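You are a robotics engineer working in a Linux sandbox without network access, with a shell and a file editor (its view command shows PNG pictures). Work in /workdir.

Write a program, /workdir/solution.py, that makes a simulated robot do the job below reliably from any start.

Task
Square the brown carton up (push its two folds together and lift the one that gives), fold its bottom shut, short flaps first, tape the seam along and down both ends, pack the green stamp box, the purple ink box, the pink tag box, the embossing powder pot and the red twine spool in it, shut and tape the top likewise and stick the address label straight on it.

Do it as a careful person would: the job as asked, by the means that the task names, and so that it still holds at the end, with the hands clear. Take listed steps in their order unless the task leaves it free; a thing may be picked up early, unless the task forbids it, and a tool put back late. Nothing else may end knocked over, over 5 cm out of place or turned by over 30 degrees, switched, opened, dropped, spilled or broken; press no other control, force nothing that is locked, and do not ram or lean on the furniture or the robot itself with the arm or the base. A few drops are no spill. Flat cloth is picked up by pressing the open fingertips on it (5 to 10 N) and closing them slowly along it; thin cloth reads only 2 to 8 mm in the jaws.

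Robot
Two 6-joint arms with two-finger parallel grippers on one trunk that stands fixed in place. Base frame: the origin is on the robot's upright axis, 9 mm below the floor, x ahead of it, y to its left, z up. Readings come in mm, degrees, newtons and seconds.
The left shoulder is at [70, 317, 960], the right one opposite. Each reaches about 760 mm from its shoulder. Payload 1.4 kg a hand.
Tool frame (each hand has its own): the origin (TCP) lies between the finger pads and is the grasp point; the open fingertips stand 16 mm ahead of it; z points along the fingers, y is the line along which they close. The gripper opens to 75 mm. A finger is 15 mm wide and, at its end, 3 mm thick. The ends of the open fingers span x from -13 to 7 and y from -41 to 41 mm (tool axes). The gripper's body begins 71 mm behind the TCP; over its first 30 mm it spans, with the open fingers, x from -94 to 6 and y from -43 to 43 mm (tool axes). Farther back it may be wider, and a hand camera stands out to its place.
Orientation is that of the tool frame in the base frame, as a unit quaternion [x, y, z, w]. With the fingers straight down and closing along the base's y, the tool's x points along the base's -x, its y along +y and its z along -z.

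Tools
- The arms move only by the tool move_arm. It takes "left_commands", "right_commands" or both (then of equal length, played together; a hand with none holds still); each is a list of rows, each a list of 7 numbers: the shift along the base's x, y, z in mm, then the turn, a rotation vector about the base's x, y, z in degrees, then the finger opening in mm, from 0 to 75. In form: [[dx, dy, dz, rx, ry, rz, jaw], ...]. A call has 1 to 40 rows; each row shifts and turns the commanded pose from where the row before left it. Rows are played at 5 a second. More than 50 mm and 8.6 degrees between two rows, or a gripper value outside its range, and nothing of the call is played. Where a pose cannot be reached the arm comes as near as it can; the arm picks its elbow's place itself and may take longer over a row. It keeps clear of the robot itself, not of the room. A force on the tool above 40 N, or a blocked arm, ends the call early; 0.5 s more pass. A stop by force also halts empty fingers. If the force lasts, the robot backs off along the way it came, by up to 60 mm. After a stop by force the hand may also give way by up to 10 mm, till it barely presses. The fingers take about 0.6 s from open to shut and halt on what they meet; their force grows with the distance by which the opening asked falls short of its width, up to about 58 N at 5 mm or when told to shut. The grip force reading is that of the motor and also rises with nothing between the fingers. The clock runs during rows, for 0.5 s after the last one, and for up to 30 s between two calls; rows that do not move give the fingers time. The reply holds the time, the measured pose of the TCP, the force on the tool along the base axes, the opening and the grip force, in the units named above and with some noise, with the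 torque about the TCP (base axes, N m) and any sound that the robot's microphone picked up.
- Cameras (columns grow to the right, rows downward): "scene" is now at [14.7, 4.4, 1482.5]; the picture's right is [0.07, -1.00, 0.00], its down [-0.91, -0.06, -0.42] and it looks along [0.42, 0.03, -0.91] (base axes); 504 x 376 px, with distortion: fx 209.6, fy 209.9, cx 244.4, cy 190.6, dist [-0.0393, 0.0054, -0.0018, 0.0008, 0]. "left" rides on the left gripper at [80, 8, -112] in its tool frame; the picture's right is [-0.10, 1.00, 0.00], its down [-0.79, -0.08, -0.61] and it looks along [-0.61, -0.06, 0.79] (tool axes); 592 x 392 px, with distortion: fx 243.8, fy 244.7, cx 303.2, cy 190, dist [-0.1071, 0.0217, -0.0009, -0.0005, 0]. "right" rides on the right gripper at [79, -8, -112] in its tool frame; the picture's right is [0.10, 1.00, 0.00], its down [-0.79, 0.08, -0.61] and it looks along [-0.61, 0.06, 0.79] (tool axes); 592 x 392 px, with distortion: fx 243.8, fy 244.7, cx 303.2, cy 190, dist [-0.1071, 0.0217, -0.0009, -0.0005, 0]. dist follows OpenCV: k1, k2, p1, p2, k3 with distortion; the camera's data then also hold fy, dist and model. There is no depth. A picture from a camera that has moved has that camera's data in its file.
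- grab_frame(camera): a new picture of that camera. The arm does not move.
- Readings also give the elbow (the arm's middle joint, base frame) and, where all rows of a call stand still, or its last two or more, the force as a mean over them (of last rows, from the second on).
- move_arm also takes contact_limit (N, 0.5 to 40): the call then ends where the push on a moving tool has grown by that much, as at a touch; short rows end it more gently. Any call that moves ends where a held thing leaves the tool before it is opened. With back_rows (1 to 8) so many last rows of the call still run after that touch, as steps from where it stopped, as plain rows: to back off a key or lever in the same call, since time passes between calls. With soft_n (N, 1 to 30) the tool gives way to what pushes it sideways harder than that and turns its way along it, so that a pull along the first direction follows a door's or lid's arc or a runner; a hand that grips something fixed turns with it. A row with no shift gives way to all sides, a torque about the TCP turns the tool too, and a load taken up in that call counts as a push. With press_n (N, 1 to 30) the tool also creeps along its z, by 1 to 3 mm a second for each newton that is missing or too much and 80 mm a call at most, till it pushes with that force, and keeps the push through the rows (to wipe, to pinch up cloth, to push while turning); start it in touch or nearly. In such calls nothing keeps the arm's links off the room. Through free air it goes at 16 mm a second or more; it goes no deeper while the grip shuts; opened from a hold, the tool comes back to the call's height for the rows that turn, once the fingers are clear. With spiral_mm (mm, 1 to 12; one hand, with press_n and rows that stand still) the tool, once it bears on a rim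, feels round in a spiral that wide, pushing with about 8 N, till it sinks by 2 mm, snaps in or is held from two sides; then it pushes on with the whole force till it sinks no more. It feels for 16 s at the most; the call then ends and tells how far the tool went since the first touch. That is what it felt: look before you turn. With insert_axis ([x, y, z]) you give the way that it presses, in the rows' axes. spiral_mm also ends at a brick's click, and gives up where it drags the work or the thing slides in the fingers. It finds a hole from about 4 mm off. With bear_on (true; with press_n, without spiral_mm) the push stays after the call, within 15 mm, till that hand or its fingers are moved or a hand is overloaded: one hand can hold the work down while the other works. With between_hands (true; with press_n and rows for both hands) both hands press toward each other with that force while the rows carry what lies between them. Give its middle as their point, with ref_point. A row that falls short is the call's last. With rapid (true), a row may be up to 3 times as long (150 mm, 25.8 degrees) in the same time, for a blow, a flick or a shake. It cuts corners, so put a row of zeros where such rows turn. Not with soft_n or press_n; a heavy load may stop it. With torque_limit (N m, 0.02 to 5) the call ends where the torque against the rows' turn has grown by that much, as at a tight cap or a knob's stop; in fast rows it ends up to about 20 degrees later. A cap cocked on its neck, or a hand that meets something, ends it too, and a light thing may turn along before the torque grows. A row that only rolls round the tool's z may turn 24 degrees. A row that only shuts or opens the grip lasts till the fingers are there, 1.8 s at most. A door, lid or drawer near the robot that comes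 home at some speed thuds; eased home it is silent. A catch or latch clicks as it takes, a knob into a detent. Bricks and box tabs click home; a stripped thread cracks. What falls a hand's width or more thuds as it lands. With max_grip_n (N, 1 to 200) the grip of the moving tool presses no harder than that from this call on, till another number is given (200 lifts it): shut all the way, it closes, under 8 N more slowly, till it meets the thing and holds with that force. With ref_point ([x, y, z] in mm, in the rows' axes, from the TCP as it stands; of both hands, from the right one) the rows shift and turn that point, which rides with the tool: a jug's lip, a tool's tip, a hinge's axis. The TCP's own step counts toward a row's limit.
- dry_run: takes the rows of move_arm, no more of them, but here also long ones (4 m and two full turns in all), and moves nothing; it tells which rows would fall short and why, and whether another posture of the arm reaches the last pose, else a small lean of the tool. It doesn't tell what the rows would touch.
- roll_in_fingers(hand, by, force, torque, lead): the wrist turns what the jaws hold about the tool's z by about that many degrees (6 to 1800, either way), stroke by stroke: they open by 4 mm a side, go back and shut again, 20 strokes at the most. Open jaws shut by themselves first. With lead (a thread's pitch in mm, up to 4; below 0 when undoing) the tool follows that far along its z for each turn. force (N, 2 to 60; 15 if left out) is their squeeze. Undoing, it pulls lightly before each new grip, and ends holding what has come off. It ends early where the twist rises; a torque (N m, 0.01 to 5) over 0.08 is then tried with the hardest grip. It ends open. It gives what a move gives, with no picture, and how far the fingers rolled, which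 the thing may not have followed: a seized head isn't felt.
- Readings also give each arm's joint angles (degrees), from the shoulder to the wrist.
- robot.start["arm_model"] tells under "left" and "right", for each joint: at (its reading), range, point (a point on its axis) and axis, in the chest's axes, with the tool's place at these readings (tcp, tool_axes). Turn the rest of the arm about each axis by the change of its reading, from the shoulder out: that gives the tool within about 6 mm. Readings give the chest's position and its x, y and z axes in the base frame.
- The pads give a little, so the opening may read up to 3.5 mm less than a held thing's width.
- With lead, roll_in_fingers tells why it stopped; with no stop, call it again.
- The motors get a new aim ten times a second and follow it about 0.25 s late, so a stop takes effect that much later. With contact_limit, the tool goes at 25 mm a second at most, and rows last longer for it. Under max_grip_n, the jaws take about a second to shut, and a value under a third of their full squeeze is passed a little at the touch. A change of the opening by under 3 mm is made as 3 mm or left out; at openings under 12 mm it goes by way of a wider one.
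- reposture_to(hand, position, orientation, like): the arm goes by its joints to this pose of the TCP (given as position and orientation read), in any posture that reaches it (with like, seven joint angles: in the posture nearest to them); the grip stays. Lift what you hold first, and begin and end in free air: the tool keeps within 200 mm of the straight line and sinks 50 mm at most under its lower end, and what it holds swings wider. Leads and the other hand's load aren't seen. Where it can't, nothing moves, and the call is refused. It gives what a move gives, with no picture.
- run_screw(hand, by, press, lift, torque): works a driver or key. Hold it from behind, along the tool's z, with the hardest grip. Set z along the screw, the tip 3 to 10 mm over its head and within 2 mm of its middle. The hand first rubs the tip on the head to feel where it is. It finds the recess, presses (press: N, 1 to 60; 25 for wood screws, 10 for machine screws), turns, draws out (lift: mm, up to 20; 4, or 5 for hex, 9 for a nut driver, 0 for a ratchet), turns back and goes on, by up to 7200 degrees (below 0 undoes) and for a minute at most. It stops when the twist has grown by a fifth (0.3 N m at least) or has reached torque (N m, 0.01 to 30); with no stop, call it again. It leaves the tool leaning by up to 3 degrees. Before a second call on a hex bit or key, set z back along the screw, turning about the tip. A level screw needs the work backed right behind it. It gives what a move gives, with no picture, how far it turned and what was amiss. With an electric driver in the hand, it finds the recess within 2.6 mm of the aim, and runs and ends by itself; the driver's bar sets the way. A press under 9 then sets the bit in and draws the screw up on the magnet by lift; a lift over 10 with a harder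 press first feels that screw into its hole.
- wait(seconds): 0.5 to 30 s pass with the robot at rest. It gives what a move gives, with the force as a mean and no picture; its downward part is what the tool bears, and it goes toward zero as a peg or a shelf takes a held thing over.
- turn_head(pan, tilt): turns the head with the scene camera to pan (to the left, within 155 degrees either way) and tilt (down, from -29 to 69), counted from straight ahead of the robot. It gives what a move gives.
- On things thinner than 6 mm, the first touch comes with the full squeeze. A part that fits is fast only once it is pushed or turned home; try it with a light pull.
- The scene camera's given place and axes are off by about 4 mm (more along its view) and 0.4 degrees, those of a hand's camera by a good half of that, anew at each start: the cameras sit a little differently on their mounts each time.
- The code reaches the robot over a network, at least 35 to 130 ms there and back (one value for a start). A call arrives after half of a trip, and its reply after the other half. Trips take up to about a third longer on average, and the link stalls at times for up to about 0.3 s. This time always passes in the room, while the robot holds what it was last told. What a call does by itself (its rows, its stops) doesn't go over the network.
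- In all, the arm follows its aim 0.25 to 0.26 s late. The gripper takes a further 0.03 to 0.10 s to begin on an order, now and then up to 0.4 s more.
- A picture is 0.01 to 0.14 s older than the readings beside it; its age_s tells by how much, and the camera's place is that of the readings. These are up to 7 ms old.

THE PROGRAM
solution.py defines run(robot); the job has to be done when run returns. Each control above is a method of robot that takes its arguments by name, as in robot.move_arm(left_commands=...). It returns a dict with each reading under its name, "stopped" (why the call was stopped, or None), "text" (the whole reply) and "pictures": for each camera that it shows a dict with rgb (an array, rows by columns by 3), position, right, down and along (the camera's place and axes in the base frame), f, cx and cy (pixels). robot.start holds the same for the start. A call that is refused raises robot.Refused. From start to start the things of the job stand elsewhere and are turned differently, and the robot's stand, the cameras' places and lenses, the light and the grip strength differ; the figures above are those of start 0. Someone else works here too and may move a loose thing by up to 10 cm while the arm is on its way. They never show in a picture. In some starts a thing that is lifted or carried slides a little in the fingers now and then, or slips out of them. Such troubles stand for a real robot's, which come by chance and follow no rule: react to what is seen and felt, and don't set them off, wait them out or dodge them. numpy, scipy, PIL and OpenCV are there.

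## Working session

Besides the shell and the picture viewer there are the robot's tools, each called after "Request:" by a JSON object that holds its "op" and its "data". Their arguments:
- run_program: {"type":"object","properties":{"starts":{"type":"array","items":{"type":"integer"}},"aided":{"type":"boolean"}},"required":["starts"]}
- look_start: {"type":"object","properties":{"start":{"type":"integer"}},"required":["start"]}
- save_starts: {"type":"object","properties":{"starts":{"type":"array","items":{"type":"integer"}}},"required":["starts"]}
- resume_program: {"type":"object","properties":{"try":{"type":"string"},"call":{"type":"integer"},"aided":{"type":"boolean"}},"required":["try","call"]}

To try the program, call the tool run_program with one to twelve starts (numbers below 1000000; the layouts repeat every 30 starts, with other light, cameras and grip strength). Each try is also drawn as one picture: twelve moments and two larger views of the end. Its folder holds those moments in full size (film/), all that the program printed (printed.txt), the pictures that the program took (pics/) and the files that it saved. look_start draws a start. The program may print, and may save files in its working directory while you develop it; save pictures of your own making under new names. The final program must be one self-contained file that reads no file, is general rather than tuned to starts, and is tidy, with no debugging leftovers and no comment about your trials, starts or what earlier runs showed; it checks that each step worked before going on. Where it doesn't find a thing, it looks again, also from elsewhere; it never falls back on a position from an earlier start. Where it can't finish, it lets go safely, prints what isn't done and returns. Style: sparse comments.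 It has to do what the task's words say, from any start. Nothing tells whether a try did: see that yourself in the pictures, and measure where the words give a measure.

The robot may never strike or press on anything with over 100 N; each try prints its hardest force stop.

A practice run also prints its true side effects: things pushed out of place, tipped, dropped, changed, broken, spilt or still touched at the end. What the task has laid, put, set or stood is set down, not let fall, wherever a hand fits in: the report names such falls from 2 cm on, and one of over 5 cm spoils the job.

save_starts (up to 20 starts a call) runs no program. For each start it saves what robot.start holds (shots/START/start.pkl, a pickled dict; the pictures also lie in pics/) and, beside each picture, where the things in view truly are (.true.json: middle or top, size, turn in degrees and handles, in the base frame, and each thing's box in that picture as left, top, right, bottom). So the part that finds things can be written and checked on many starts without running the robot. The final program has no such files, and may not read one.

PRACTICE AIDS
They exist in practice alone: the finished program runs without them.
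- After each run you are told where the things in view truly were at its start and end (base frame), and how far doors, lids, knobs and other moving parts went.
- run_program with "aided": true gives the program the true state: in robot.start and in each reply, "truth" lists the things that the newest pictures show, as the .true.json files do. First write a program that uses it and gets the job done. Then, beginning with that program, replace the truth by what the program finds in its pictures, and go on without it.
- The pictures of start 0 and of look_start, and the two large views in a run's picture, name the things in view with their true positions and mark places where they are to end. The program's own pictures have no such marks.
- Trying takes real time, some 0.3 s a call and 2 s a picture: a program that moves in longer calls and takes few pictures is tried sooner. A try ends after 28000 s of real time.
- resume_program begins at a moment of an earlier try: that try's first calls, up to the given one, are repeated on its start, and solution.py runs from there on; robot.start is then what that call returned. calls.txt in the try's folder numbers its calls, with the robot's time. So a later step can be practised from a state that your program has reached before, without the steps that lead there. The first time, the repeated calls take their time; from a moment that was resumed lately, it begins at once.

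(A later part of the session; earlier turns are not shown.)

```bash
cd /workdir && ls && wc -l src/*.py dev/*.py && cat src/a_base.py src/b_kin.py
```

```text
__pycache__
build.py
crop.py
dev
dev.sh
exp
fake.py
last.sh
mk.sh
mont.py
old
pics
runs
shots
solution.py
src
start0
v
  111 src/a_base.py
  125 src/b_kin.py
  205 src/c_bot.py
  181 src/d_calib.py
  209 src/e_fit.py
  100 src/f_things.py
  107 src/g_bench.py
    3 src/z_job.py
   11 dev/cal1.py
   36 dev/col.py
   21 dev/collect.py
   72 dev/fake.py
    2 dev/fake_patch.py
   20 dev/fric.py
   70 dev/hooks.py
   60 dev/lib.py
   20 dev/poses.py
    1 dev/survey20.py
   15 dev/t1.py
   11 dev/t10.py
    5 dev/t2.py
    4 dev/t3.py
   13 dev/t4.py
   11 dev/t5.py
   16 dev/t6.py
   19 dev/t7.py
   19 dev/t8.py
   14 dev/t9.py
 1481 total
import itertools
import math
from functools import cached_property, partial

import cv2
import numpy as np
from scipy.linalg import block_diag
from scipy.optimize import least_squares
from scipy.sparse import coo_matrix
from scipy.sparse.csgraph import connected_components
from scipy.spatial.transform import Rotation

X, Y, Z = np.eye(3)


def vec(*v):
    return np.array(v, float)


def unit(v):
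    return np.asarray(v, float) / np.linalg.norm(v)


def rot(axis, deg):
    return cv2.Rodrigues(unit(axis) * math.radians(deg))[0]


def from_rotvec(deg):
    return cv2.Rodrigues(np.radians(np.asarray(deg, float)))[0]


def to_rotvec(R):
    return np.degrees(Rotation.from_matrix(R).as_rotvec())


def wrap(deg, period=360.0):
    return (deg + period / 2) % period - period / 2


def pose(p=(0, 0, 0), R=None):
    T = np.eye(4)
    T[:3, 3] = p
    if R is not None:
        T[:3, :3] = R
    return T


def inv(T):
    return pose(-T[:3, :3].T @ T[:3, 3], T[:3, :3].T)


def apply(T, p):
    return np.asarray(p, float) @ T[:3, :3].T + T[:3, 3]


def shifted(T, d):
    return pose(T[:3, 3] + d, T[:3, :3])


def axes(z, x):
    """Tool axes with the fingers along z and the camera's side toward x."""
    z = unit(z)
    y = unit(np.cross(z, x))
    return np.column_stack([np.cross(y, z), y, z])


TIP = vec(0, 0, 16)
DOWN = axes(-Z, -X)


def tip_at(p, R, point=TIP):
    return pose(np.asarray(p, float) - R @ point, R)


def frame(x, y, z, yaw):
    return pose((x, y, z), rot(Z, yaw))


def azimuth(v):
    return math.degrees(math.atan2(v[1], v[0]))


def heading(T):
    return azimuth(T[:3, 0])


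def sincos(deg):
    return np.sin(np.radians(deg)), np.cos(np.radians(deg))


def turn_between(A, B):
    return to_rotvec(B[:3, :3] @ A[:3, :3].T)


def blend(A, B, s, point=TIP):
    R = from_rotvec(s * turn_between(A, B)) @ A[:3, :3]
    return tip_at((1 - s) * apply(A, point) + s * apply(B, point), R, point)


def norm(v):
    return np.linalg.norm(v, axis=-1)


def dot(a, b):
    return (a * b).sum(-1)


class Failed(Exception):
    pass


# ---------------------------------------------------------------- arm geometry

HAND_BALLS = np.array([[-44, 0, -166, 33], [-44, 0, -128, 33], [10, 4, -122, 9], [32, 6, -122, 9], [54, 8, -122, 9],
                       [84, 0, -120, 22]] + [[x, y, -86, 25] for x in (-12, -42, -72) for y in (-20, 20)], float)
FINGER_BALLS = np.array([[0, -1, 11, 5], [-4, -3, -2, 10], [-2, 0, -24, 13], [-24, 0, -26, 13],
                         [-6, 11, -55, 18], [-38, 11, -55, 18], [-72, 11, -62, 18]], float)
ARM_RADII = np.array([36] * 5 + [44, 44] + [30] * 6 + [38, 32, 32], float)


class Kinematics:
    """A base yaw, three parallel pitch joints, then a wrist yaw and a roll whose axes meet."""

    USED = [0, 1, 3, 4, 5, 6]

    def __init__(self, start, hand):
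        model = start["arm_model"][hand]
        T = pose(start["chest position"], np.array(start["chest axes"]).T)
        p, d = [], []
        for i, level in zip(self.USED, (0, 0, 90, 0, 90, 0)):
            point = np.array(model["point"][i])
            p.append(apply(T, point))
            d.append(T[:3, :3] @ model["axis"][i])
            R = rot(model["axis"][i], level - model["at"][i])
            T = T @ pose(point - R @ point, R)
        self.signs = np.sign([d[0][2], 1, 1, 1, d[4][2], d[5][0]])
        self.low, self.high = np.sort([self.angles(end) for end in np.array(model["range"]).T], 0)
        self.base, self.stand = vec(p[0][0], p[0][1], p[1][2]), np.eye(3)
        self.shoulder, self.upper, self.fore = p[1][0] - p[0][0], p[2][2] - p[1][2], p[3] - p[2]
        self.wrist = p[4][0] - p[3][0]
        self.centre = axes(X, -Z).T @ (p[3] + self.wrist * X - apply(T, model["tcp"]))

    def angles(self, readings):
        return self.signs * (np.array(readings)[self.USED] - (0, 0, 0, 0, 90, 0))

    def chain(self, q):
        """Tool pose, a point on each joint's axis, the axes, and the forearm's root; for one posture or many."""
        q = np.asarray(q, float)[..., None]
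        s, c = sincos(q[..., 0, :])
        ahead, left, up = self.stand.T
        out, side = c * ahead + s * left, c * left - s * ahead

        def pitched(deg):
            s, c = sincos(deg)
            return s * out + c * up, s * up - c * out

        shoulder = self.base + self.shoulder * out
        elbow = shoulder + self.upper * pitched(q[..., 1, :])[0]
        along, top = pitched(q[..., 1:3, :].sum(-2))
        root = elbow + self.fore[2] * top
        knuckle = root + self.fore[0] * along
        along, top = pitched(q[..., 1:4, :].sum(-2))
        wrist = knuckle + self.wrist * along
        s, c = sincos(q[..., 4, :])
        z, across = c * along + s * side, c * side - s * along
        s, c = sincos(q[..., 5, :])
        T = np.zeros(z.shape[:-1] + (4, 4))
        T[..., :3, :3] = np.stack([s * across - c * top, c * across + s * top, z], -1)
        T[..., :3, 3] = wrist - T[..., :3, :3] @ self.centre
        T[..., 3, 3] = 1
        points = np.stack([self.base + 0 * z, shoulder, elbow, knuckle, wrist, wrist], -2)
        return T, points, np.stack([0 * z + up, side, side, side, top, z], -2), root

    def fk(self, q):
        return self.chain(q)[0]

    def torque(self, q, point, force):
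        """Newton metres at the joints that make a point of the tool push with this force."""
        T, points, dirs, _ = self.chain(q)
        return dot(np.cross(apply(T, point) - points, force), dirs) / 1000

    def weight(self, q):
        """Newton metres at the joints that carry the arm itself."""
        T, points, dirs, _ = self.chain(q)
        masses = ((points[2], 15, 2), (points[3], 9, 3), (points[4], 7, 4), (apply(T, (-36, 0, -88)), 8, 6))
        return sum(dot(np.cross(p - points, w * Z), dirs) * (np.arange(6) < n) for p, w, n in masses) / 1000

    def solve(self, T):
        """Joint angles for one pose or many, and the degrees left to the nearest limit."""
        T = inv(pose(self.base, self.stand)) @ T
        x, z = T[..., :3, 0], T[..., :3, 2]
        W = T[..., :3, 3] + T[..., :3, :3] @ self.centre
        yaw = np.arctan2(W[..., 1], W[..., 0])
        out = np.stack([np.cos(yaw), np.sin(yaw), 0 * yaw], -1)
        pitch = np.arctan2(-z[..., 2], dot(z, out))
        aside = np.arcsin(np.clip(dot(z, np.cross(Z, out)), -1, 1))
        under = -np.sin(pitch)[..., None] * out - np.cos(pitch)[..., None] * Z
        roll = np.arctan2(dot(np.cross(under, x), z), dot(under, x))
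        r = dot(W, out) - self.shoulder - self.wrist * np.cos(pitch)
        h = W[..., 2] + self.wrist * np.sin(pitch)
        a, b, span = self.upper, norm(self.fore), np.hypot(r, h)
        bend = np.arccos(np.clip((span ** 2 - a * a - b * b) / (2 * a * b), -1, 1))
        shoulder = np.arctan2(r, h) - np.arctan2(b * np.sin(bend), a + b * np.cos(bend))
        elbow = bend + math.atan2(self.fore[2], self.fore[0])
        q = np.degrees(np.stack([yaw, shoulder, elbow, pitch - shoulder - elbow + np.pi / 2, aside, roll], -1))
        return q, np.minimum(np.minimum(q - self.low, self.high - q).min(-1), (a + b - span) / 1.5)

    def nearest(self, goal, point=TIP, margin=5):
        """The reachable pose most like the goal that has a point of the tool in the same place."""
        q, left = self.solve(goal)
        if left >= margin - 0.01:
            return goal
        low, high = self.low + margin, self.high - margin
        low[2] = 34
        place = apply(goal, point)

        def miss(q):
            T = self.fk(q)
            return np.r_[apply(T, point) - place, 4 * (T - goal)[:3, :3].ravel()]

        return self.fk(least_squares(miss, np.clip(q, low + 0.1, high - 0.1), bounds=(low, high), ftol=1e-5).x)

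    def balls(self, q, jaw, held=None):
        """Balls (centre and radius) that cover the arm, the hand and what it holds."""
        T, p, dirs, root = self.chain(q)
        arm = [p[..., 1, :] + s * (p[..., 2, :] - p[..., 1, :]) for s in np.linspace(0, 1, 6)]
        arm += [root + s * (p[..., 3, :] - root) for s in np.linspace(0, 1, 8)]
        arm += [p[..., 4, :] + d * dirs[..., 4, :] for d in (45, 74)]
        finger = FINGER_BALLS + (0, jaw / 2, 0, 0)
        hand = np.vstack([HAND_BALLS, finger, finger * (1, -1, 1, 1)] + ([] if held is None else [held]))
        placed = hand[:, :3] @ np.swapaxes(T[..., :3, :3], -1, -2) + T[..., None, :3, 3]
        centres = np.concatenate([np.stack(arm, -2), placed], -2)
        radii = np.broadcast_to(np.r_[ARM_RADII, hand[:, 3]], centres.shape[:-1])
        return np.concatenate([centres, radii[..., None]], -1)
```

```bash
cd /workdir && cat src/c_bot.py src/d_calib.py
```

```text
# ---------------------------------------------------------------- motion

STIFFNESS = np.radians(vec(80, 80, 80, 10, 10, 10))
NO_FORCE = np.zeros(3)
FRICTION = vec(0.12, 0.3, 0.28, 0.25, 0.25, 0.22)
FLEX = vec(0.03, 0.035, 0.025, 0.31, 0.7, 0.3)
BACKLASH = -vec(0.12, 0.02, 0, 0.01, 0.02, 0.01)


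def detour(start, end, room, spread, wanted):
    """A short path that keeps the room wanted, or as much as its ends allow; and what it lacks of that."""
    s = np.linspace(0, 1, 21)
    bends = np.array([np.interp(s, (0, 0.25, 0.75, 1), shape) for shape in ((0, 1, 0, 0), (0, 0, 1, 0))]).T
    line = start + s[:, None] * (end - start)
    direct = room(line[None])[0]
    need = np.minimum(wanted, np.minimum(direct[0] + 2 * wanted * s, direct[-1] + 2 * wanted * (1 - s)))
    best, lack, random = np.zeros((2, len(start))), need - direct, np.random.default_rng(0)
    for scale in (1, 1, 0.6, 0.4, 0.25, 0.15) if lack.max() > 0.15 * wanted else ():
        tries = best + scale * np.linspace(0, 1.3, 90)[:, None, None] * random.normal(0, spread, (90,) + best.shape)
        paths = line + bends @ tries
        lacks = np.maximum(need - room(paths), 0)
        i = (dot(lacks, lacks) + 20 * norm(np.diff(paths, axis=1) / spread).sum(1)).argmin()
        best, lack = tries[i], lacks[i]
    return line + bends @ best, lack.max()


def apart(balls, others):
    a, b = balls[..., :3], np.swapaxes(others[..., :3], -1, -2)
    squared = dot(a, a)[..., None] + (b * b).sum(-2)[..., None, :] - 2 * a @ b
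    return (np.sqrt(abs(squared)) - balls[..., 3:] - others[..., None, :, 3]).min((-1, -2))


class Arm:
    """The joints are springs: a force is made by aiming beyond the pose wanted."""

    def __init__(self, start, name):
        self.name, self.side = name, 1 if name == "left" else -1
        self.kin, self.told = Kinematics(start, name), Kinematics(start, name)
        self.offset, self.trim, self.sense = np.zeros((3, 6))
        self.mount = np.eye(4)
        self.jaw = np.clip(start[name + "_width"], 0, 75)
        self.release()
        self.read(start)
        self.camera = inv(self.reading) @ camera_pose(start["pictures"][name])
        self.resync()

    def release(self):
        self.point, self.load, self.held = TIP, (TIP, 0), None

    def read(self, reply):
        self.q = self.kin.angles(reply[self.name + "_joint angles"])
        self.reading = pose(reply[self.name + "_position"],
                            Rotation.from_quat(reply[self.name + "_orientation"]).as_matrix())
        self.width = reply[self.name + "_width"]

    def resync(self):
        self.force = NO_FORCE
        self.sent, self.goal = self.reading, self.pose
        self.track = self.kin.solve(self.goal)[0]

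    def effort(self, q, force):
        return self.kin.torque(q, self.point, force) + self.kin.torque(q, self.load[0], self.load[1] * Z)

    def misreading(self, q, effort, sense):
        return self.offset + BACKLASH * sense - FLEX * (self.kin.weight(q) + effort)

    @property
    def pose(self):
        true = self.q + self.misreading(self.q, self.effort(self.q, self.force), self.sense)
        return self.kin.fk(true) @ inv(self.told.fk(self.q)) @ self.reading

    @property
    def tip(self):
        return apply(self.pose, self.point)

    def bearing(self, p):
        return azimuth(np.asarray(p)[:2] - self.kin.base[:2])

    def balls(self, bare=False):
        return self.kin.balls(self.kin.solve(self.pose)[0], self.width, None if bare else self.held)

    def mirrored(self, q):
        return vec(*q) * (-self.side, 1, 1, 1, -self.side, -self.side)

    def room(self, q, solids, other=None, jaw=None):
        """Millimetres between the arm in these postures and the solids or the other arm's balls."""
        balls = self.kin.balls(q, self.jaw if jaw is None else jaw, self.held)[..., 6:, :]
        gaps = [solid.gap(balls).min(-1) for solid in solids]
        return np.min(gaps + ([] if other is None else [apart(balls, other) - 10]), 0)

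    def command(self, T, force):
        """The pose to send so that the tool comes to rest at T, pushing with this force."""
        kin = self.kin
        q = kin.solve(kin.nearest(T, self.point))[0]
        self.sense = np.clip(self.sense + (q - self.track) / 0.15, -1, 1)
        self.track = q
        effort = self.effort(q, force)
        aim = q - self.misreading(q, effort, self.sense) + effort / STIFFNESS + FRICTION * self.sense + self.trim
        low = np.maximum(kin.low + 0.5, (-180, -180, 20, -180, -180, -180))
        return self.told.fk(np.clip(aim, low, kin.high - 0.5))


class Bot:
    def __init__(self, robot):
        self.robot = robot
        self.arms = self.left, self.right = Arm(robot.start, "left"), Arm(robot.start, "right")
        self.mount = np.eye(4)
        self.heard = ""

    def call(self, name, **arguments):
        try:
            reply = getattr(self.robot, name)(**arguments)
        except self.robot.Refused as refusal:
            raise Failed(f"{name} was refused: {refusal}")
        if "left_position" in reply:
            for arm in self.arms:
                arm.read(reply)
        self.heard += str(reply.get("heard", ""))
        return reply

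    def move(self, paths, speed=35, turn=6.5, jaw=None, **options):
        """Plays waypoints (a pose, or a pose and a force) for one arm or both. False if it ended early."""
        length = max(map(len, paths.values()))
        ways = {}
        for arm, path in paths.items():
            way = [(arm.goal, arm.force)] + [w if isinstance(w, tuple) else (w, NO_FORCE) for w in path]
            ways[arm] = way + way[-1:] * (length + 1 - len(way))
            arm.jaw = arm.jaw if jaw is None else jaw
        rows = []
        for i in range(length):
            legs = {arm: way[i] + way[i + 1] for arm, way in ways.items()}
            n = math.ceil(max(max(norm(B[:3, 3] - A[:3, 3]) / speed, norm(turn_between(A, B)) / turn,
                                  norm(g - f) / 2.5, 1) for A, f, B, g in legs.values()) - 0.01)
            for s in np.arange(1, n + 1) / n:
                for arm, (A, f, B, g) in legs.items():
                    arm.goal, arm.force = blend(A, B, s, arm.point), f + s * (g - f)
                rows += self.rows_to({arm: arm.command(arm.goal, arm.force) for arm in legs})
        for i in range(0, len(rows), 40):
            reply = self.call("move_arm", **options,
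                              **{arm.name + "_commands": [row[arm] for row in rows[i:i + 40]] for arm in paths})
            if reply["stopped"] or "as far as the arm can" in reply["text"] or "would meet" in reply["text"]:
                for arm in paths:
                    arm.resync()
                return False
        return True

    @staticmethod
    def rows_to(commands):
        steps = {arm: np.r_[T[:3, 3] - arm.sent[:3, 3], turn_between(arm.sent, T)] for arm, T in commands.items()}
        n = math.ceil(max(max(norm(step[:3]) / 49, norm(step[3:]) / 8.5, 0.5) for step in steps.values()))
        for arm, T in commands.items():
            arm.sent = T
        return [{arm: [*map(float, step / n), float(arm.jaw)] for arm, step in steps.items()}] * n

    def go(self, arm, *path, **options):
        return self.move({arm: path}, **options)

    def both(self, path_of, **options):
        return self.move({arm: path_of(arm) for arm in self.arms}, **options)

    def grip(self, arm, jaw, **options):
        self.go(arm, *[(arm.goal, arm.force)] * 2, jaw=jaw, **options)
        return arm.width

    def settle(self, *arms, times=2):
        """Takes out what friction and load leave between the goal and the pose reached."""
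        for _ in range(times):
            for arm in arms:
                miss = arm.track - arm.kin.solve(arm.pose)[0]
                beyond = miss * arm.sense < 0
                arm.trim = arm.trim + np.where(beyond, miss - np.clip(miss, -FRICTION, FRICTION), miss)
                arm.sense = np.where(beyond & (abs(miss) > 0.12), np.sign(miss), arm.sense)
            self.move({arm: [arm.goal] for arm in arms})

    def travel(self, goals, solids, jaw=None):
        """Moves one arm or both to free poses, by the joints and around what is in the way."""
        def room(q):
            limits = np.minimum(q - arm.kin.low, arm.kin.high - q).min(-1)
            return np.minimum(arm.room(q, solids, other), 10 * np.minimum(limits, q[..., 2] - 28))

        plans = []
        for order in itertools.permutations(goals):
            paths, worst = {}, 0
            other = next((arm.balls() for arm in self.arms if arm not in goals), None)
            for arm in order:
                end = arm.kin.solve(arm.kin.nearest(goals[arm], arm.point))[0]
                paths[arm], lack = detour(arm.track, end, room, vec(10, 14, 18, 18, 14, 20), 25)
                other, worst = arm.kin.balls(paths[arm], arm.jaw, arm.held), max(worst, lack)
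            plans.append((worst, paths))
            if worst < 8:
                break
        worst, paths = min(plans, key=lambda plan: plan[0])
        if worst > 24:
            raise Failed("there is no free way for the arm")
        ways = {arm: arm.kin.fk(path) for arm, path in paths.items()}
        rows = np.max([[max(norm(B[:3, 3] - A[:3, 3]) / 42, norm(turn_between(A, B)) / 7.5, 1e-3) for A, B in zip(way, way[1:])]
                       for way in ways.values()], 0)
        pace = np.r_[0.4, np.ones(int(rows.sum())), 0.5, 0.2]
        stops = np.interp(pace.cumsum() / pace.sum(), np.r_[0, rows.cumsum() / rows.sum()], range(21))
        for arm in paths:
            arm.trim = 0 * arm.trim
        return self.move({arm: list(arm.kin.fk(np.array([np.interp(stops, range(21), q) for q in path.T]).T))
                          for arm, path in paths.items()}, 49, 8.5, jaw)


# ---------------------------------------------------------------- self-calibration

HAND_CAMERA_ERROR = vec(2, 2, 3, 0.2, 0.2, 0.2)
HEAD_CAMERA_ERROR = vec(3, 3, 5, 0.4, 0.4, 0.4)
JOINT_ERROR = vec(0.4, 0.4, 0.4, 2.5, 2, 2.2)
STAND_ERROR = vec(10, 4, 3, 0.5, 0.5, 0.01)


def camera_pose(picture):
    R = np.column_stack([picture["right"], picture["down"], picture["along"]])
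    return pose(picture["position"], Rotation.from_matrix(R).as_matrix())


class View:
    """A picture, with the camera's place and the part of it that the robot hides."""

    def __init__(self, bot, name, picture):
        self.rgb, self.dist = picture["rgb"], np.array(picture["dist"], float)
        self.K = np.array([[picture["f"], 0, picture["cx"]], [0, picture["fy"], picture["cy"]], [0, 0, 1]])
        self.told = camera_pose(picture)
        self.bot, self.arm = bot, getattr(bot, name, None)
        if self.arm:
            self.q = self.arm.told.solve(self.told @ inv(self.arm.camera))[0]
            self.seat = inv(self.arm.told.fk(self.q)) @ self.told
            self.sense, self.effort = self.arm.sense, self.arm.effort(self.q, self.arm.force)
        self.place()
        self.balls = np.vstack([arm.balls(bare=True) for arm in bot.arms])

    def place(self, scatter=0):
        arm = self.arm
        if arm:
            self.true_q = self.q + arm.misreading(self.q, self.effort, self.sense) + scatter
            self.pose = arm.kin.fk(self.true_q) @ self.seat @ arm.mount
        else:
            self.pose = self.told @ self.bot.mount
        self.eye = self.pose[:3, 3]

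    def project(self, points):
        """Pixels; points behind the camera or far to its side land outside the picture."""
        c = (points - self.eye) @ self.pose[:3, :3]
        depth = np.maximum(c[..., 2], norm(c[..., :2]) / 2.2)
        x, y = c[..., 0] / depth, c[..., 1] / depth
        k1, k2, p1, p2, k3 = self.dist
        r2 = x * x + y * y
        k = 1 + r2 * (k1 + r2 * (k2 + r2 * k3)) + 2 * (p1 * y + p2 * x)
        return np.stack([x * k + p2 * r2, y * k + p1 * r2], -1) * self.K.diagonal()[:2] + self.K[:2, 2]

    def straighten(self, pixels):
        pixels = np.array(pixels, float).reshape(-1, 1, 2)
        return cv2.undistortPointsIter(pixels, self.K, self.dist, None, None, (3, 30, 1e-8))[:, 0]

    def rays(self, pixels):
        xy = self.straighten(pixels)
        rays = np.c_[xy, np.ones(len(xy))] @ self.pose[:3, :3].T
        return rays / norm(rays)[:, None]

    def on_level(self, pixels, z):
        rays = self.rays(pixels)
        return self.eye + rays * (z - self.eye[2]) / np.minimum(rays[:, 2:], -1e-3)

    @cached_property
    def colours(self):
        return Colours(self.rgb)

    @cached_property
    def clear(self):
        height, width = self.rgb.shape[:2]
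        free = self.sees(self.eye + 1500 * self.rays(grid(range(2, height, 4), range(2, width, 4))[:, ::-1]))
        return cv2.resize(np.uint8(free).reshape(len(range(2, height, 4)), -1), (width, height)) > 0

    def sees(self, points, border=4):
        pixels = self.project(points)
        inside = ((pixels > border) & (pixels < np.array(self.rgb.shape[1::-1]) - 1 - border)).all(-1)
        rays, centres = points - self.eye, self.balls[:, :3] - self.eye
        length = norm(rays)[..., None]
        along = rays / length @ centres.T
        hidden = (dot(centres, centres) - along ** 2 < (self.balls[:, 3] + 1) ** 2) & (along < length - 8) & (along > 45)
        return inside & ~hidden.any(-1)


def features(view):
    sift = cv2.SIFT_create(nfeatures=1300, contrastThreshold=0.018, enable_precise_upscale=True)
    keys, marks = sift.detectAndCompute(cv2.cvtColor(view.rgb, cv2.COLOR_RGB2GRAY), None)
    if len(keys) < 10:
        return np.zeros((0, 2)), np.zeros((0, 128))
    pixels = [key.pt for key in keys]
    free = view.sees(view.eye + 1500 * view.rays(pixels))
    return view.straighten(pixels)[free], np.sqrt(marks / marks.sum(1, keepdims=True))[free]


def sightings(views):
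    """Rows of (landmark, view, x, y) for the features that three views or more share."""
    found = [features(view) for view in views]
    spots = np.vstack([np.c_[np.full(len(xy), i), xy] for i, (xy, _) in enumerate(found)])
    spots, ids = np.unique(spots, axis=0, return_inverse=True)
    ids = np.split(ids.ravel(), np.cumsum([len(xy) for xy, _ in found]))
    links = []
    for i, j in itertools.combinations(range(len(views)), 2):
        if min(len(ids[i]), len(ids[j])) < 12 or norm(views[i].eye - views[j].eye) < 40:
            continue
        distance = 1 - found[i][1] @ found[j][1].T
        best, nearest = distance.argmin(1), np.partition(distance, 1, axis=1)
        a = np.flatnonzero((distance.argmin(0)[best] == np.arange(len(best))) & (nearest[:, 0] < 0.66 * nearest[:, 1]))
        if len(a) >= 12:
            _, fits = cv2.findEssentialMat(found[i][0][a], found[j][0][best[a]], np.eye(3), cv2.USAC_MAGSAC, 0.999, 0.005)
            if fits is not None and fits.sum() >= 11:
                links.append(np.c_[ids[i][a], ids[j][best[a]]][fits[:, 0] > 0])
    if not links:
        raise Failed("the cameras see nothing in common")
    links = np.vstack(links).T
    group = connected_components(coo_matrix((np.ones(links.shape[1]), tuple(links)), (len(spots),) * 2))[1]
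    size = np.bincount(group)
    distinct = np.bincount(np.unique(np.c_[group, spots[:, 0]], axis=0)[:, 0].astype(int))
    keep = ((size >= 3) & (size == distinct))[group]
    return np.unique(group[keep], return_inverse=True)[1], spots[keep, 0].astype(int), spots[keep, 1:]


def summed(index, values, count):
    total = np.zeros((count,) + values.shape[1:])
    np.add.at(total, index, values)
    return total


def apply_errors(bot, views, errors):
    """Sets the errors in the robot's model; gives each camera's pose and how it moves with them."""
    rows, owners = errors.reshape(-1, 6), (*bot.arms, bot)
    for owner, error in zip(owners, rows):
        owner.mount = pose(error[:3], from_rotvec(error[3:]))
    for arm, offset, stand in zip(bot.arms, rows[3:5], rows[5:7]):
        arm.offset, arm.kin.base, arm.kin.stand = offset, arm.told.base + stand[:3], from_rotvec(stand[3:])
    slopes = np.zeros((len(views), len(rows), 6, 6))
    for i, view in enumerate(views):
        view.place(rows[7 + i])
        owner = owners.index(view.arm or bot)
        slopes[i, owner] = np.kron(np.eye(2), view.pose[:3, :3])
        if view.arm:
            _, points, dirs, _ = view.arm.kin.chain(view.true_q)
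            slopes[i, [3 + owner, 7 + i]] = np.c_[np.radians(np.cross(dirs, view.eye - points)), dirs].T
            slopes[i, 5 + owner] = np.eye(6)
            slopes[i, 5 + owner, :3, 3:] = np.radians(np.cross(np.eye(3), view.eye - points[0])).T
    return np.array([view.pose for view in views]), slopes.transpose(0, 2, 1, 3).reshape(6 * len(views), -1)


def calibrate(bot, views):
    """Bundle adjustment of the joints' and the camera mounts' errors."""
    mark, seen_by, xy = sightings(views)
    marks, count, focal = mark.max() + 1, len(views), 245
    spread = np.r_[HAND_CAMERA_ERROR, HAND_CAMERA_ERROR, HEAD_CAMERA_ERROR, JOINT_ERROR, JOINT_ERROR,
                   STAND_ERROR, STAND_ERROR, [0.06] * (6 * count)]
    errors = np.zeros(len(spread))
    T = apply_errors(bot, views, errors)[0][seen_by]
    rays = np.einsum("nij,nj->ni", T[:, :3, :3], np.c_[xy, np.ones(len(xy))])
    rays /= norm(rays)[:, None]
    across = 1.001 * np.eye(3) - rays[:, :, None] * rays[:, None]
    points = np.linalg.solve(summed(mark, across, marks),
                             summed(mark, across @ (T[:, :3, 3] + 500 * rays)[..., None], marks))[..., 0]
    for step in range(18):
        T, slopes = apply_errors(bot, views, errors)
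        R, reach = T[seen_by, :3, :3], points[mark] - T[seen_by, :3, 3]
        c = np.einsum("nji,nj->ni", R, reach)
        depth = np.maximum(c[:, 2:], 30)
        miss = focal * (c[:, :2] / depth - xy)
        scale = max(0.6, 20 * 0.7 ** step)
        weight = 2 * (c[:, 2] > 30) / (scale ** 2 + dot(miss, miss))
        by_point = (focal / depth)[:, None] * np.swapaxes(R[:, :, :2] - R[:, :, 2:] * (c[:, :2] / depth)[:, None], 1, 2)
        J = np.concatenate([by_point, -by_point, np.radians(np.cross(by_point, reach[:, None])), miss[..., None]], 2)
        H = weight[:, None, None] * np.swapaxes(J, 1, 2) @ J
        of_point, of_view = summed(mark, H[:, :3], marks), summed(seen_by, H[:, 3:9], count)
        V = np.linalg.inv(of_point[:, :, :3] * (1 + 1e-4 * np.eye(3)) + 1e-6 * np.eye(3))
        W, WV = np.zeros((2, count, 6, marks, 3))
        W[seen_by, :, mark], WV[seen_by, :, mark] = H[:, 3:9, :3], H[:, 3:9, :3] @ V[mark]
        W, WV = W.reshape(6 * count, -1), WV.reshape(6 * count, -1)
        reduced = block_diag(*of_view[:, :, 3:9]) - WV @ W.T
        pull = of_view[:, :, 9].ravel() - WV @ of_point[:, :, 9].ravel()
        change = -np.linalg.solve(slopes.T @ reduced @ slopes + np.diag(spread ** -2), slopes.T @ pull + errors / spread ** 2)
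        errors = errors + change
        points -= np.einsum("mij,mj->mi", V, of_point[:, :, 9] + (slopes @ change @ W).reshape(-1, 3))
    apply_errors(bot, views, errors)
    return errors, norm(miss), seen_by, points, mark
```

```bash
cd /workdir && cat src/e_fit.py src/f_things.py
```

```text
# ---------------------------------------------------------------- fitting shapes to pictures

HUES = {"brown": (33, 20, 0.19), "amber": (37, 16, 0.72), "red": (2, 15, 0.6),
        "green": (95, 32, 0.2), "purple": (-87, 24, 0.2), "pink": (-35, 22, 0.2)}
CUBE = np.array(list(itertools.product((-1, 1), repeat=3)), float)
DRUM = np.array([(*sincos(a), z) for a in range(0, 360, 12) for z in (-1, 1)])


def ramp(x, width):
    return np.clip(0.5 + x / width, 0, 1)


def grid(*ranges):
    return np.array(list(itertools.product(*ranges)), float)


def lookup(image, pixels, method=cv2.INTER_LINEAR):
    flat = np.float32(pixels).reshape(len(pixels), -1, 2)
    return cv2.remap(image, flat, None, method, borderMode=cv2.BORDER_REPLICATE).reshape(pixels.shape[:-1] + image.shape[2:])


class Colours(dict):
    """How much each pixel of a picture looks like a named colour, or any of several, from 0 to 1."""

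    def __init__(self, rgb):
        self.log = np.log(cv2.GaussianBlur(np.float32(rgb), (0, 0), 0.7) + 4)
        red, green, blue = np.moveaxis(self.log, -1, 0)
        chroma, light = red - (green + blue) / 2 + 0.866j * (green - blue), self.log.mean(-1)
        grey = (abs(chroma - 0.05) < 0.25) & (light >= np.percentile(light, 40))
        if grey.any():
            chroma -= np.median(chroma[grey].real) + 1j * np.median(chroma[grey].imag)
            light -= np.median(light[grey])
        self.hue, self.strength, self.light = np.angle(chroma, deg=True), abs(chroma), light

    def __missing__(self, name):
        if " " in name:
            image = np.max([self[part] for part in name.split()], 0)
        elif name in HUES:
            hue, width, strength = HUES[name]
            image = ramp(width - abs(self.hue - hue), 10) * ramp(self.strength - strength, 0.14)
        else:
            image = ramp(0.27 - self.strength, 0.15) * ramp({"white": self.light - 0.12, "dark": -0.45 - self.light, "grey": 1}[name], 0.3)
        self[name] = np.float32(image)
        return self[name]


class Solid:
    def __init__(self, T, centre, size, colour="brown", form=CUBE):
        self.pose, self.half, self.colour, self.form = T @ pose(centre), vec(*size) / 2, colour, form
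        self.corners = apply(self.pose, form * self.half)

    def entry(self, eye, points):
        """How far along each line from the eye to a point the solid begins; infinite if it is missed."""
        back = np.linalg.inv(self.pose)
        half = self.half * (1 if self.form is CUBE else vec(0.85, 0.85, 1))
        origin, way = apply(back, eye), (points - eye) @ back[:3, :3].T + 1e-9
        near, far = ((-np.sign(way) * half - origin) / way).max(-1), ((np.sign(way) * half - origin) / way).min(-1)
        return np.where((near < far) & (far > 0), near, np.inf)

    def gap(self, balls):
        outside = abs(apply(np.linalg.inv(self.pose), balls[..., :3])) - self.half
        return norm(np.maximum(outside, 0)) + np.minimum(outside.max(-1), 0) - balls[..., 3]


class Outline:
    """Points on the visible edges of some solids, and the edges that a picture has across each of them."""

    def __init__(self, view, solids, reach=None, only=None):
        self.view = view
        corners, rows, first = np.vstack([solid.corners for solid in solids]), [], 0
        local = (corners - view.eye) @ axes(corners.mean(0) - view.eye, X + Y)
        flat = np.float32(500 * local[:, :2] / np.maximum(local[:, 2:], 1))
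        for k, solid in enumerate(solids):
            hull = first + cv2.convexHull(flat[first:first + len(solid.corners)], returnPoints=False)[:, 0]
            first += len(solid.corners)
            for a, b in zip(hull, np.roll(hull, -1)) if solid.colour and only in (None, k) else ():
                n = round(norm(corners[a] - corners[b]) / np.clip(solid.half.max() / 10, 3, 7))
                rows += [(k, a, b, 2 * i + 1, 2 * n) for i in range(n)]
        owner, a, b, share, whole = np.array(rows, int).reshape(-1, 5).T
        edge = corners[b] - corners[a]
        points = corners[a] + edge * (share / whole)[:, None]
        outward = np.cross(edge, points - view.eye)
        outward /= norm(outward)[:, None]
        inner = np.zeros(len(points), bool)
        seen = view.sees(points) if reach else ~inner
        for k, solid in enumerate(solids):
            seen &= (owner == k) | (solid.entry(view.eye, points + 0.3 * outward) > 1)
            alike = np.array([other.colour == solid.colour for other in solids])[owner]
            inner |= alike & np.isfinite(solid.entry(view.eye, points + 6 * outward))
        self.ends, self.share = (a[seen], b[seen]), (share / whole)[seen, None]
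        self.outward, self.inner, self.owner, self.points = outward[seen], inner[seen], owner[seen], points[seen]
        if reach:
            self.pixel = norm(self.points - view.eye) / view.K[0, 0]
            self.offsets = np.linspace(-1, 1, 81) * (reach + 3 * self.pixel[:, None])
            self.strength = self.edges(solids, edge[seen] / norm(edge[seen])[:, None]) if seen.any() else self.offsets

    def edges(self, solids, along):
        view = self.view
        centre = view.project(self.points)[:, None]
        across, along = (view.project(self.points + way)[:, None] - centre for way in (self.outward, along))
        line = centre + self.offsets[..., None] * across
        across, along = across / norm(across)[..., None], along / norm(along)[..., None]
        steps = [side * lookup(view.colours.log, line + 0.7 * side * across + shift * along, cv2.INTER_CUBIC)
                 for side in (-1, 1) for shift in (-1.2, 0, 1.2)]
        contrast = norm(sum(steps)) / 3
        sharp = contrast * np.exp(lookup(view.colours.light, line))
        peak = np.pad((sharp[:, 1:-1] > sharp[:, :-2]) & (sharp[:, 1:-1] >= sharp[:, 2:]), ((0, 0), (1, 1)))
        likely = np.zeros(contrast.shape)
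        for k in set(self.owner):
            own, image = self.owner == k, view.colours[solids[k].colour]
            likely[own] = lookup(image, (line - 2 * across)[own]) - lookup(image, (line + 2 * across)[own])
        likely = np.where(self.inner[:, None], 0.7 * (1 - abs(likely)), np.clip(1.5 * likely, 0.1, 1))
        return peak * likely * contrast ** 2 / (contrast ** 2 + 0.1 ** 2)

    def shift(self, solids):
        corners = np.vstack([solid.corners for solid in solids])
        return dot((1 - self.share) * corners[self.ends[0]] + self.share * corners[self.ends[1]] - self.points, self.outward)

    def support(self, slack=1.5):
        return (self.strength * np.exp(-0.5 * (self.offsets / (slack + 0.6 * self.pixel[:, None])) ** 2)).max(1)


def refine(views, shape, guess, spread, slack=6):
    """The parameters near the guess with which the shape's edges lie on the pictures' edges."""
    guess, spread = vec(*guess), vec(*spread) + 1e-6
    values = guess.copy()
    for slacks in ((slack, slack, slack * 0.7, slack * 0.5), (slack * 0.5, slack * 0.35, slack * 0.25, 1), (1, 0.8, 0.8)):
        solids = shape(values)
        outlines = [Outline(view, solids, 2.5 * slacks[0]) for view in views]
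        nudged = [shape(values + 0.1 * step) for step in np.eye(len(values))]
        slopes = 10 * np.array([np.concatenate([o.shift(moved) for o in outlines]) for moved in nudged]).T
        offsets, strength, pixel = (np.concatenate([getattr(o, name) for o in outlines]) for name in ("offsets", "strength", "pixel"))
        change = 0 * values
        for wide in slacks:
            variance = wide ** 2 + (0.5 * pixel) ** 2
            pull = strength * np.exp(-0.5 * (offsets - (slopes @ change)[:, None]) ** 2 / variance[:, None])
            total = pull.sum(1)
            weighted = slopes.T * (0.2 * total / (total + 0.3) / variance)
            change = np.linalg.solve(weighted @ slopes + np.diag(spread ** -2),
                                     weighted @ (dot(pull, offsets) / (total + 1e-9)) + (guess - values) / spread ** 2)
        values = values + change
    return values


def agreement(views, solids):
    """The share of the solids' silhouette that the pictures confirm."""
    outlines = [Outline(view, solids, 4) for view in views]
    support = np.concatenate([o.support()[~o.inner] for o in outlines])
    return support.sum() / (len(support) + 10)


class Thing:
    """Something whose place is kept as values (x, y, z, yaw and more) and found again in pictures."""

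    def __init__(self, name, parts, values, step, period=360):
        self.name, self.parts, self.values, self.step, self.period = name, parts, vec(*values), step, period
        self.spread = vec(10, 10, 2, 6 if period else 0)

    def shape(self, values):
        return self.parts(frame(*values[:4]))

    @property
    def frame(self):
        return frame(*self.values[:4])

    @property
    def solids(self):
        return self.shape(self.values)

    bulk = solids

    def moved(self, x, y, yaw):
        return self.values + np.pad([x, y, 0, yaw], (0, len(self.values) - 4))

    def contrast(self, view, solids, shifts):
        """For each shift, how much more the solids' colours show just inside their silhouette than just outside."""
        outline, total = Outline(view, solids), 0
        chosen = np.flatnonzero(~outline.inner)
        chosen = chosen[::1 + len(chosen) // 70]
        colours = np.array([solids[k].colour for k in outline.owner[chosen]])
        for colour in set(colours):
            own = chosen[colours == colour]
            image = np.where(view.clear, view.colours[colour], np.float32(np.nan))
            inside, outside = (lookup(image, view.project(shifts[:, None] + outline.points[own] + d * outline.outward[own]))
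                               for d in (-0.7 * self.step, 0.7 * self.step))
            total = total + np.nan_to_num(inside * (1 - 0.7 * outside), nan=0.25).sum(1)
        return total / max(len(chosen), 1)

    def candidates(self, views, reach, turn):
        steps = self.step * np.arange(-(reach // self.step), reach // self.step + 1)
        shifts = grid(steps, steps, [0])
        radius = max(norm(solid.corners[:, :2] - self.values[:2]).max() for solid in self.solids)
        turn = min(turn, self.period / 2)
        yaws = np.linspace(-turn, turn, 1 + 2 * math.ceil(turn * radius / (90 * self.step)))
        scores = np.array([sum(self.contrast(view, self.shape(self.moved(0, 0, yaw)), shifts) for view in views) for yaw in yaws])
        for _ in range(3):
            i, j = np.unravel_index(scores.argmax(), scores.shape)
            yield self.moved(*shifts[j, :2], yaws[i])
            scores[max(i - 1, 0):i + 2, norm(shifts - shifts[j]) < 1.5 * self.step] = -1

    def fit(self, views, reach=110, turn=40, need=0.45):
        """Looks for it near where it was; False, and nothing changed, if the pictures don't show it."""
        fits = [refine(views, self.shape, guess, self.spread, self.step / 2) for guess in self.candidates(views, reach, turn)]
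        self.score, best = max((agreement(views, self.shape(values)), i) for i, values in enumerate(fits))
        if self.score > need:
            self.values = fits[best]
        return self.score > need


# ---------------------------------------------------------------- the things

BOARD, FLAP, HALF_LENGTH, HALF_WIDTH, HALF_HEIGHT = 3.2, 76, 106.6, 76.6, 50.5


def flat_shape(T):
    """The flat carton about its middle on the table; the fold that gives is at +x."""
    lift = rot(Y, -2)
    panels = (T @ pose((-75, 0, 1.6)), 210), (T @ pose((105, 0, 4.2), lift), 150), \
             (T @ pose((-105, 0, 7.5), lift), 150), (T @ pose((75, 0, 10.1)), 210)
    return [Solid(P, (0, 0, 0), size) for P, length in panels
            for size in ((length, 101, BOARD), (length - 4, 253 if length > 200 else 246, BOARD))]


def slit_darkness(views, T, x):
    points = apply(T, grid((-110, -90, -70, 70, 90, 110), x + np.arange(-9, 10), [11])[:, (1, 0, 2)]).reshape(6, -1, 3)
    light = np.vstack([lookup(view.colours.light, view.project(points))[view.sees(points).all(1)] for view in views])
    return np.mean(np.median(light, 1) - light.min(1))


def gun_shape(T):
    """About the middle of the handle; x toward the roller, y toward the roll."""
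    return [Solid(T, (5, 0, 0), (130, 21, 35), "red"), Solid(T, (129, 26, 0), (110, 110, 48), "amber", DRUM),
            Solid(T, (129, 26, 0), (75, 75, 50), "red", DRUM), Solid(T, (234.5, -32.5, 0), (24, 24, 52), "dark", DRUM),
            Solid(T, (150, -3, -27), (190, 50, 3), None)]


def label_shape(T):
    """About the label's middle; the end that stands over the feeder is at -x."""
    return [Solid(T, (0, 0, 0), (114, 76, 0.4), "white"), Solid(T, (26, 0, -38.5), (118, 120, 75), None)]


def tray_shape(T):
    return [Solid(T, (0, 0, 5), (170, 280, 10))]


def box_shape(size, colour, T):
    length, width, height = size
    return [Solid(T, height / 2 * Z, size, colour + " white"), Solid(T, height * Z, (length, 0.38 * width, 0.3), colour)]


def pot_shape(T):
    return [Solid(T, 14 * Z, (40, 40, 28), "amber dark", DRUM), Solid(T, 33 * Z, (41, 41, 10), "grey", DRUM)]


def spool_shape(T):
    return [Solid(T, 20 * Z, (37, 37, 34), "red", DRUM)] + [Solid(T, z * Z, (40, 40, 3), None, DRUM) for z in (1.5, 38.5)]


class Carton(Thing):
    """The squared carton. Its x runs along the seam; its upper flaps are those at +x, +y, -x and -y."""

    def __init__(self, place):
        super().__init__("carton", None, (*place, 0, 0, 0, 0, 0), 12, 180)
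        self.lying, self.bottom_shut = True, False

    def shape(self, values):
        height = HALF_WIDTH + BOARD / 2 if self.lying else HALF_HEIGHT + (3 if self.bottom_shut else FLAP)
        T, skew = frame(*values[:4]) @ pose(height * Z, rot(X, -90 * self.lying)), rot(Z, values[4])
        flaps, rest = [], []
        for i, angle in enumerate(values[5:]):
            wall = T @ pose(R=rot(Z, 90 * i)) @ (pose(skew @ X * HALF_WIDTH) if i % 2 else pose(X * HALF_LENGTH, skew))
            width, half = (210, HALF_HEIGHT) if i % 2 else (150, HALF_HEIGHT - BOARD)
            size = BOARD, width - 4, FLAP
            flaps.append(Solid(wall @ pose(half * Z, rot(Y, -angle)), FLAP / 2 * Z, size))
            rest.append(Solid(wall @ pose(-half * Z, rot(Y, 90 * self.bottom_shut)), -FLAP / 2 * Z, size))
            rest.append(Solid(wall, (0, 0, 0), (BOARD, width, 2 * half)))
        return flaps + rest

    @property
    def flaps(self):
        return self.values[5:]

    @property
    def bulk(self):
        solids = self.solids
        corners = apply(inv(self.frame), np.vstack([solid.corners for solid in solids[4:]]))
        return solids[:4] + [Solid(self.frame, (corners.min(0) + corners.max(0)) / 2, np.ptp(corners, axis=0))]

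    def scan_flap(self, views, i):
        def score(angle):
            solids = self.shape(np.where(np.arange(9) == 5 + i, angle, self.values))
            outlines = [Outline(view, solids, 5, only=i) for view in views]
            return sum((o.support(2) - np.where(o.inner, 0.2, 0.35)).sum() for o in outlines) - abs(angle - self.flaps[i]) / 8

        self.flaps[i] = max(np.arange(-70, 96, 5), key=score)

    def fit(self, views, reach=110, turn=40, need=0.45, loose=range(4)):
        self.spread = np.r_[10, 10, 1, 6, 1.5 if self.bottom_shut else 5, [10 if i in loose else 1.5 for i in range(4)]]
        before = self.values
        if super().fit(views, reach, turn, 0.6 * need):
            for i in loose:
                self.scan_flap(views, i)
            self.values = refine(views, self.shape, self.values, self.spread, 3)
            self.score = agreement(views, self.solids)
        if self.score <= need:
            self.values = before
        return self.score > need
```

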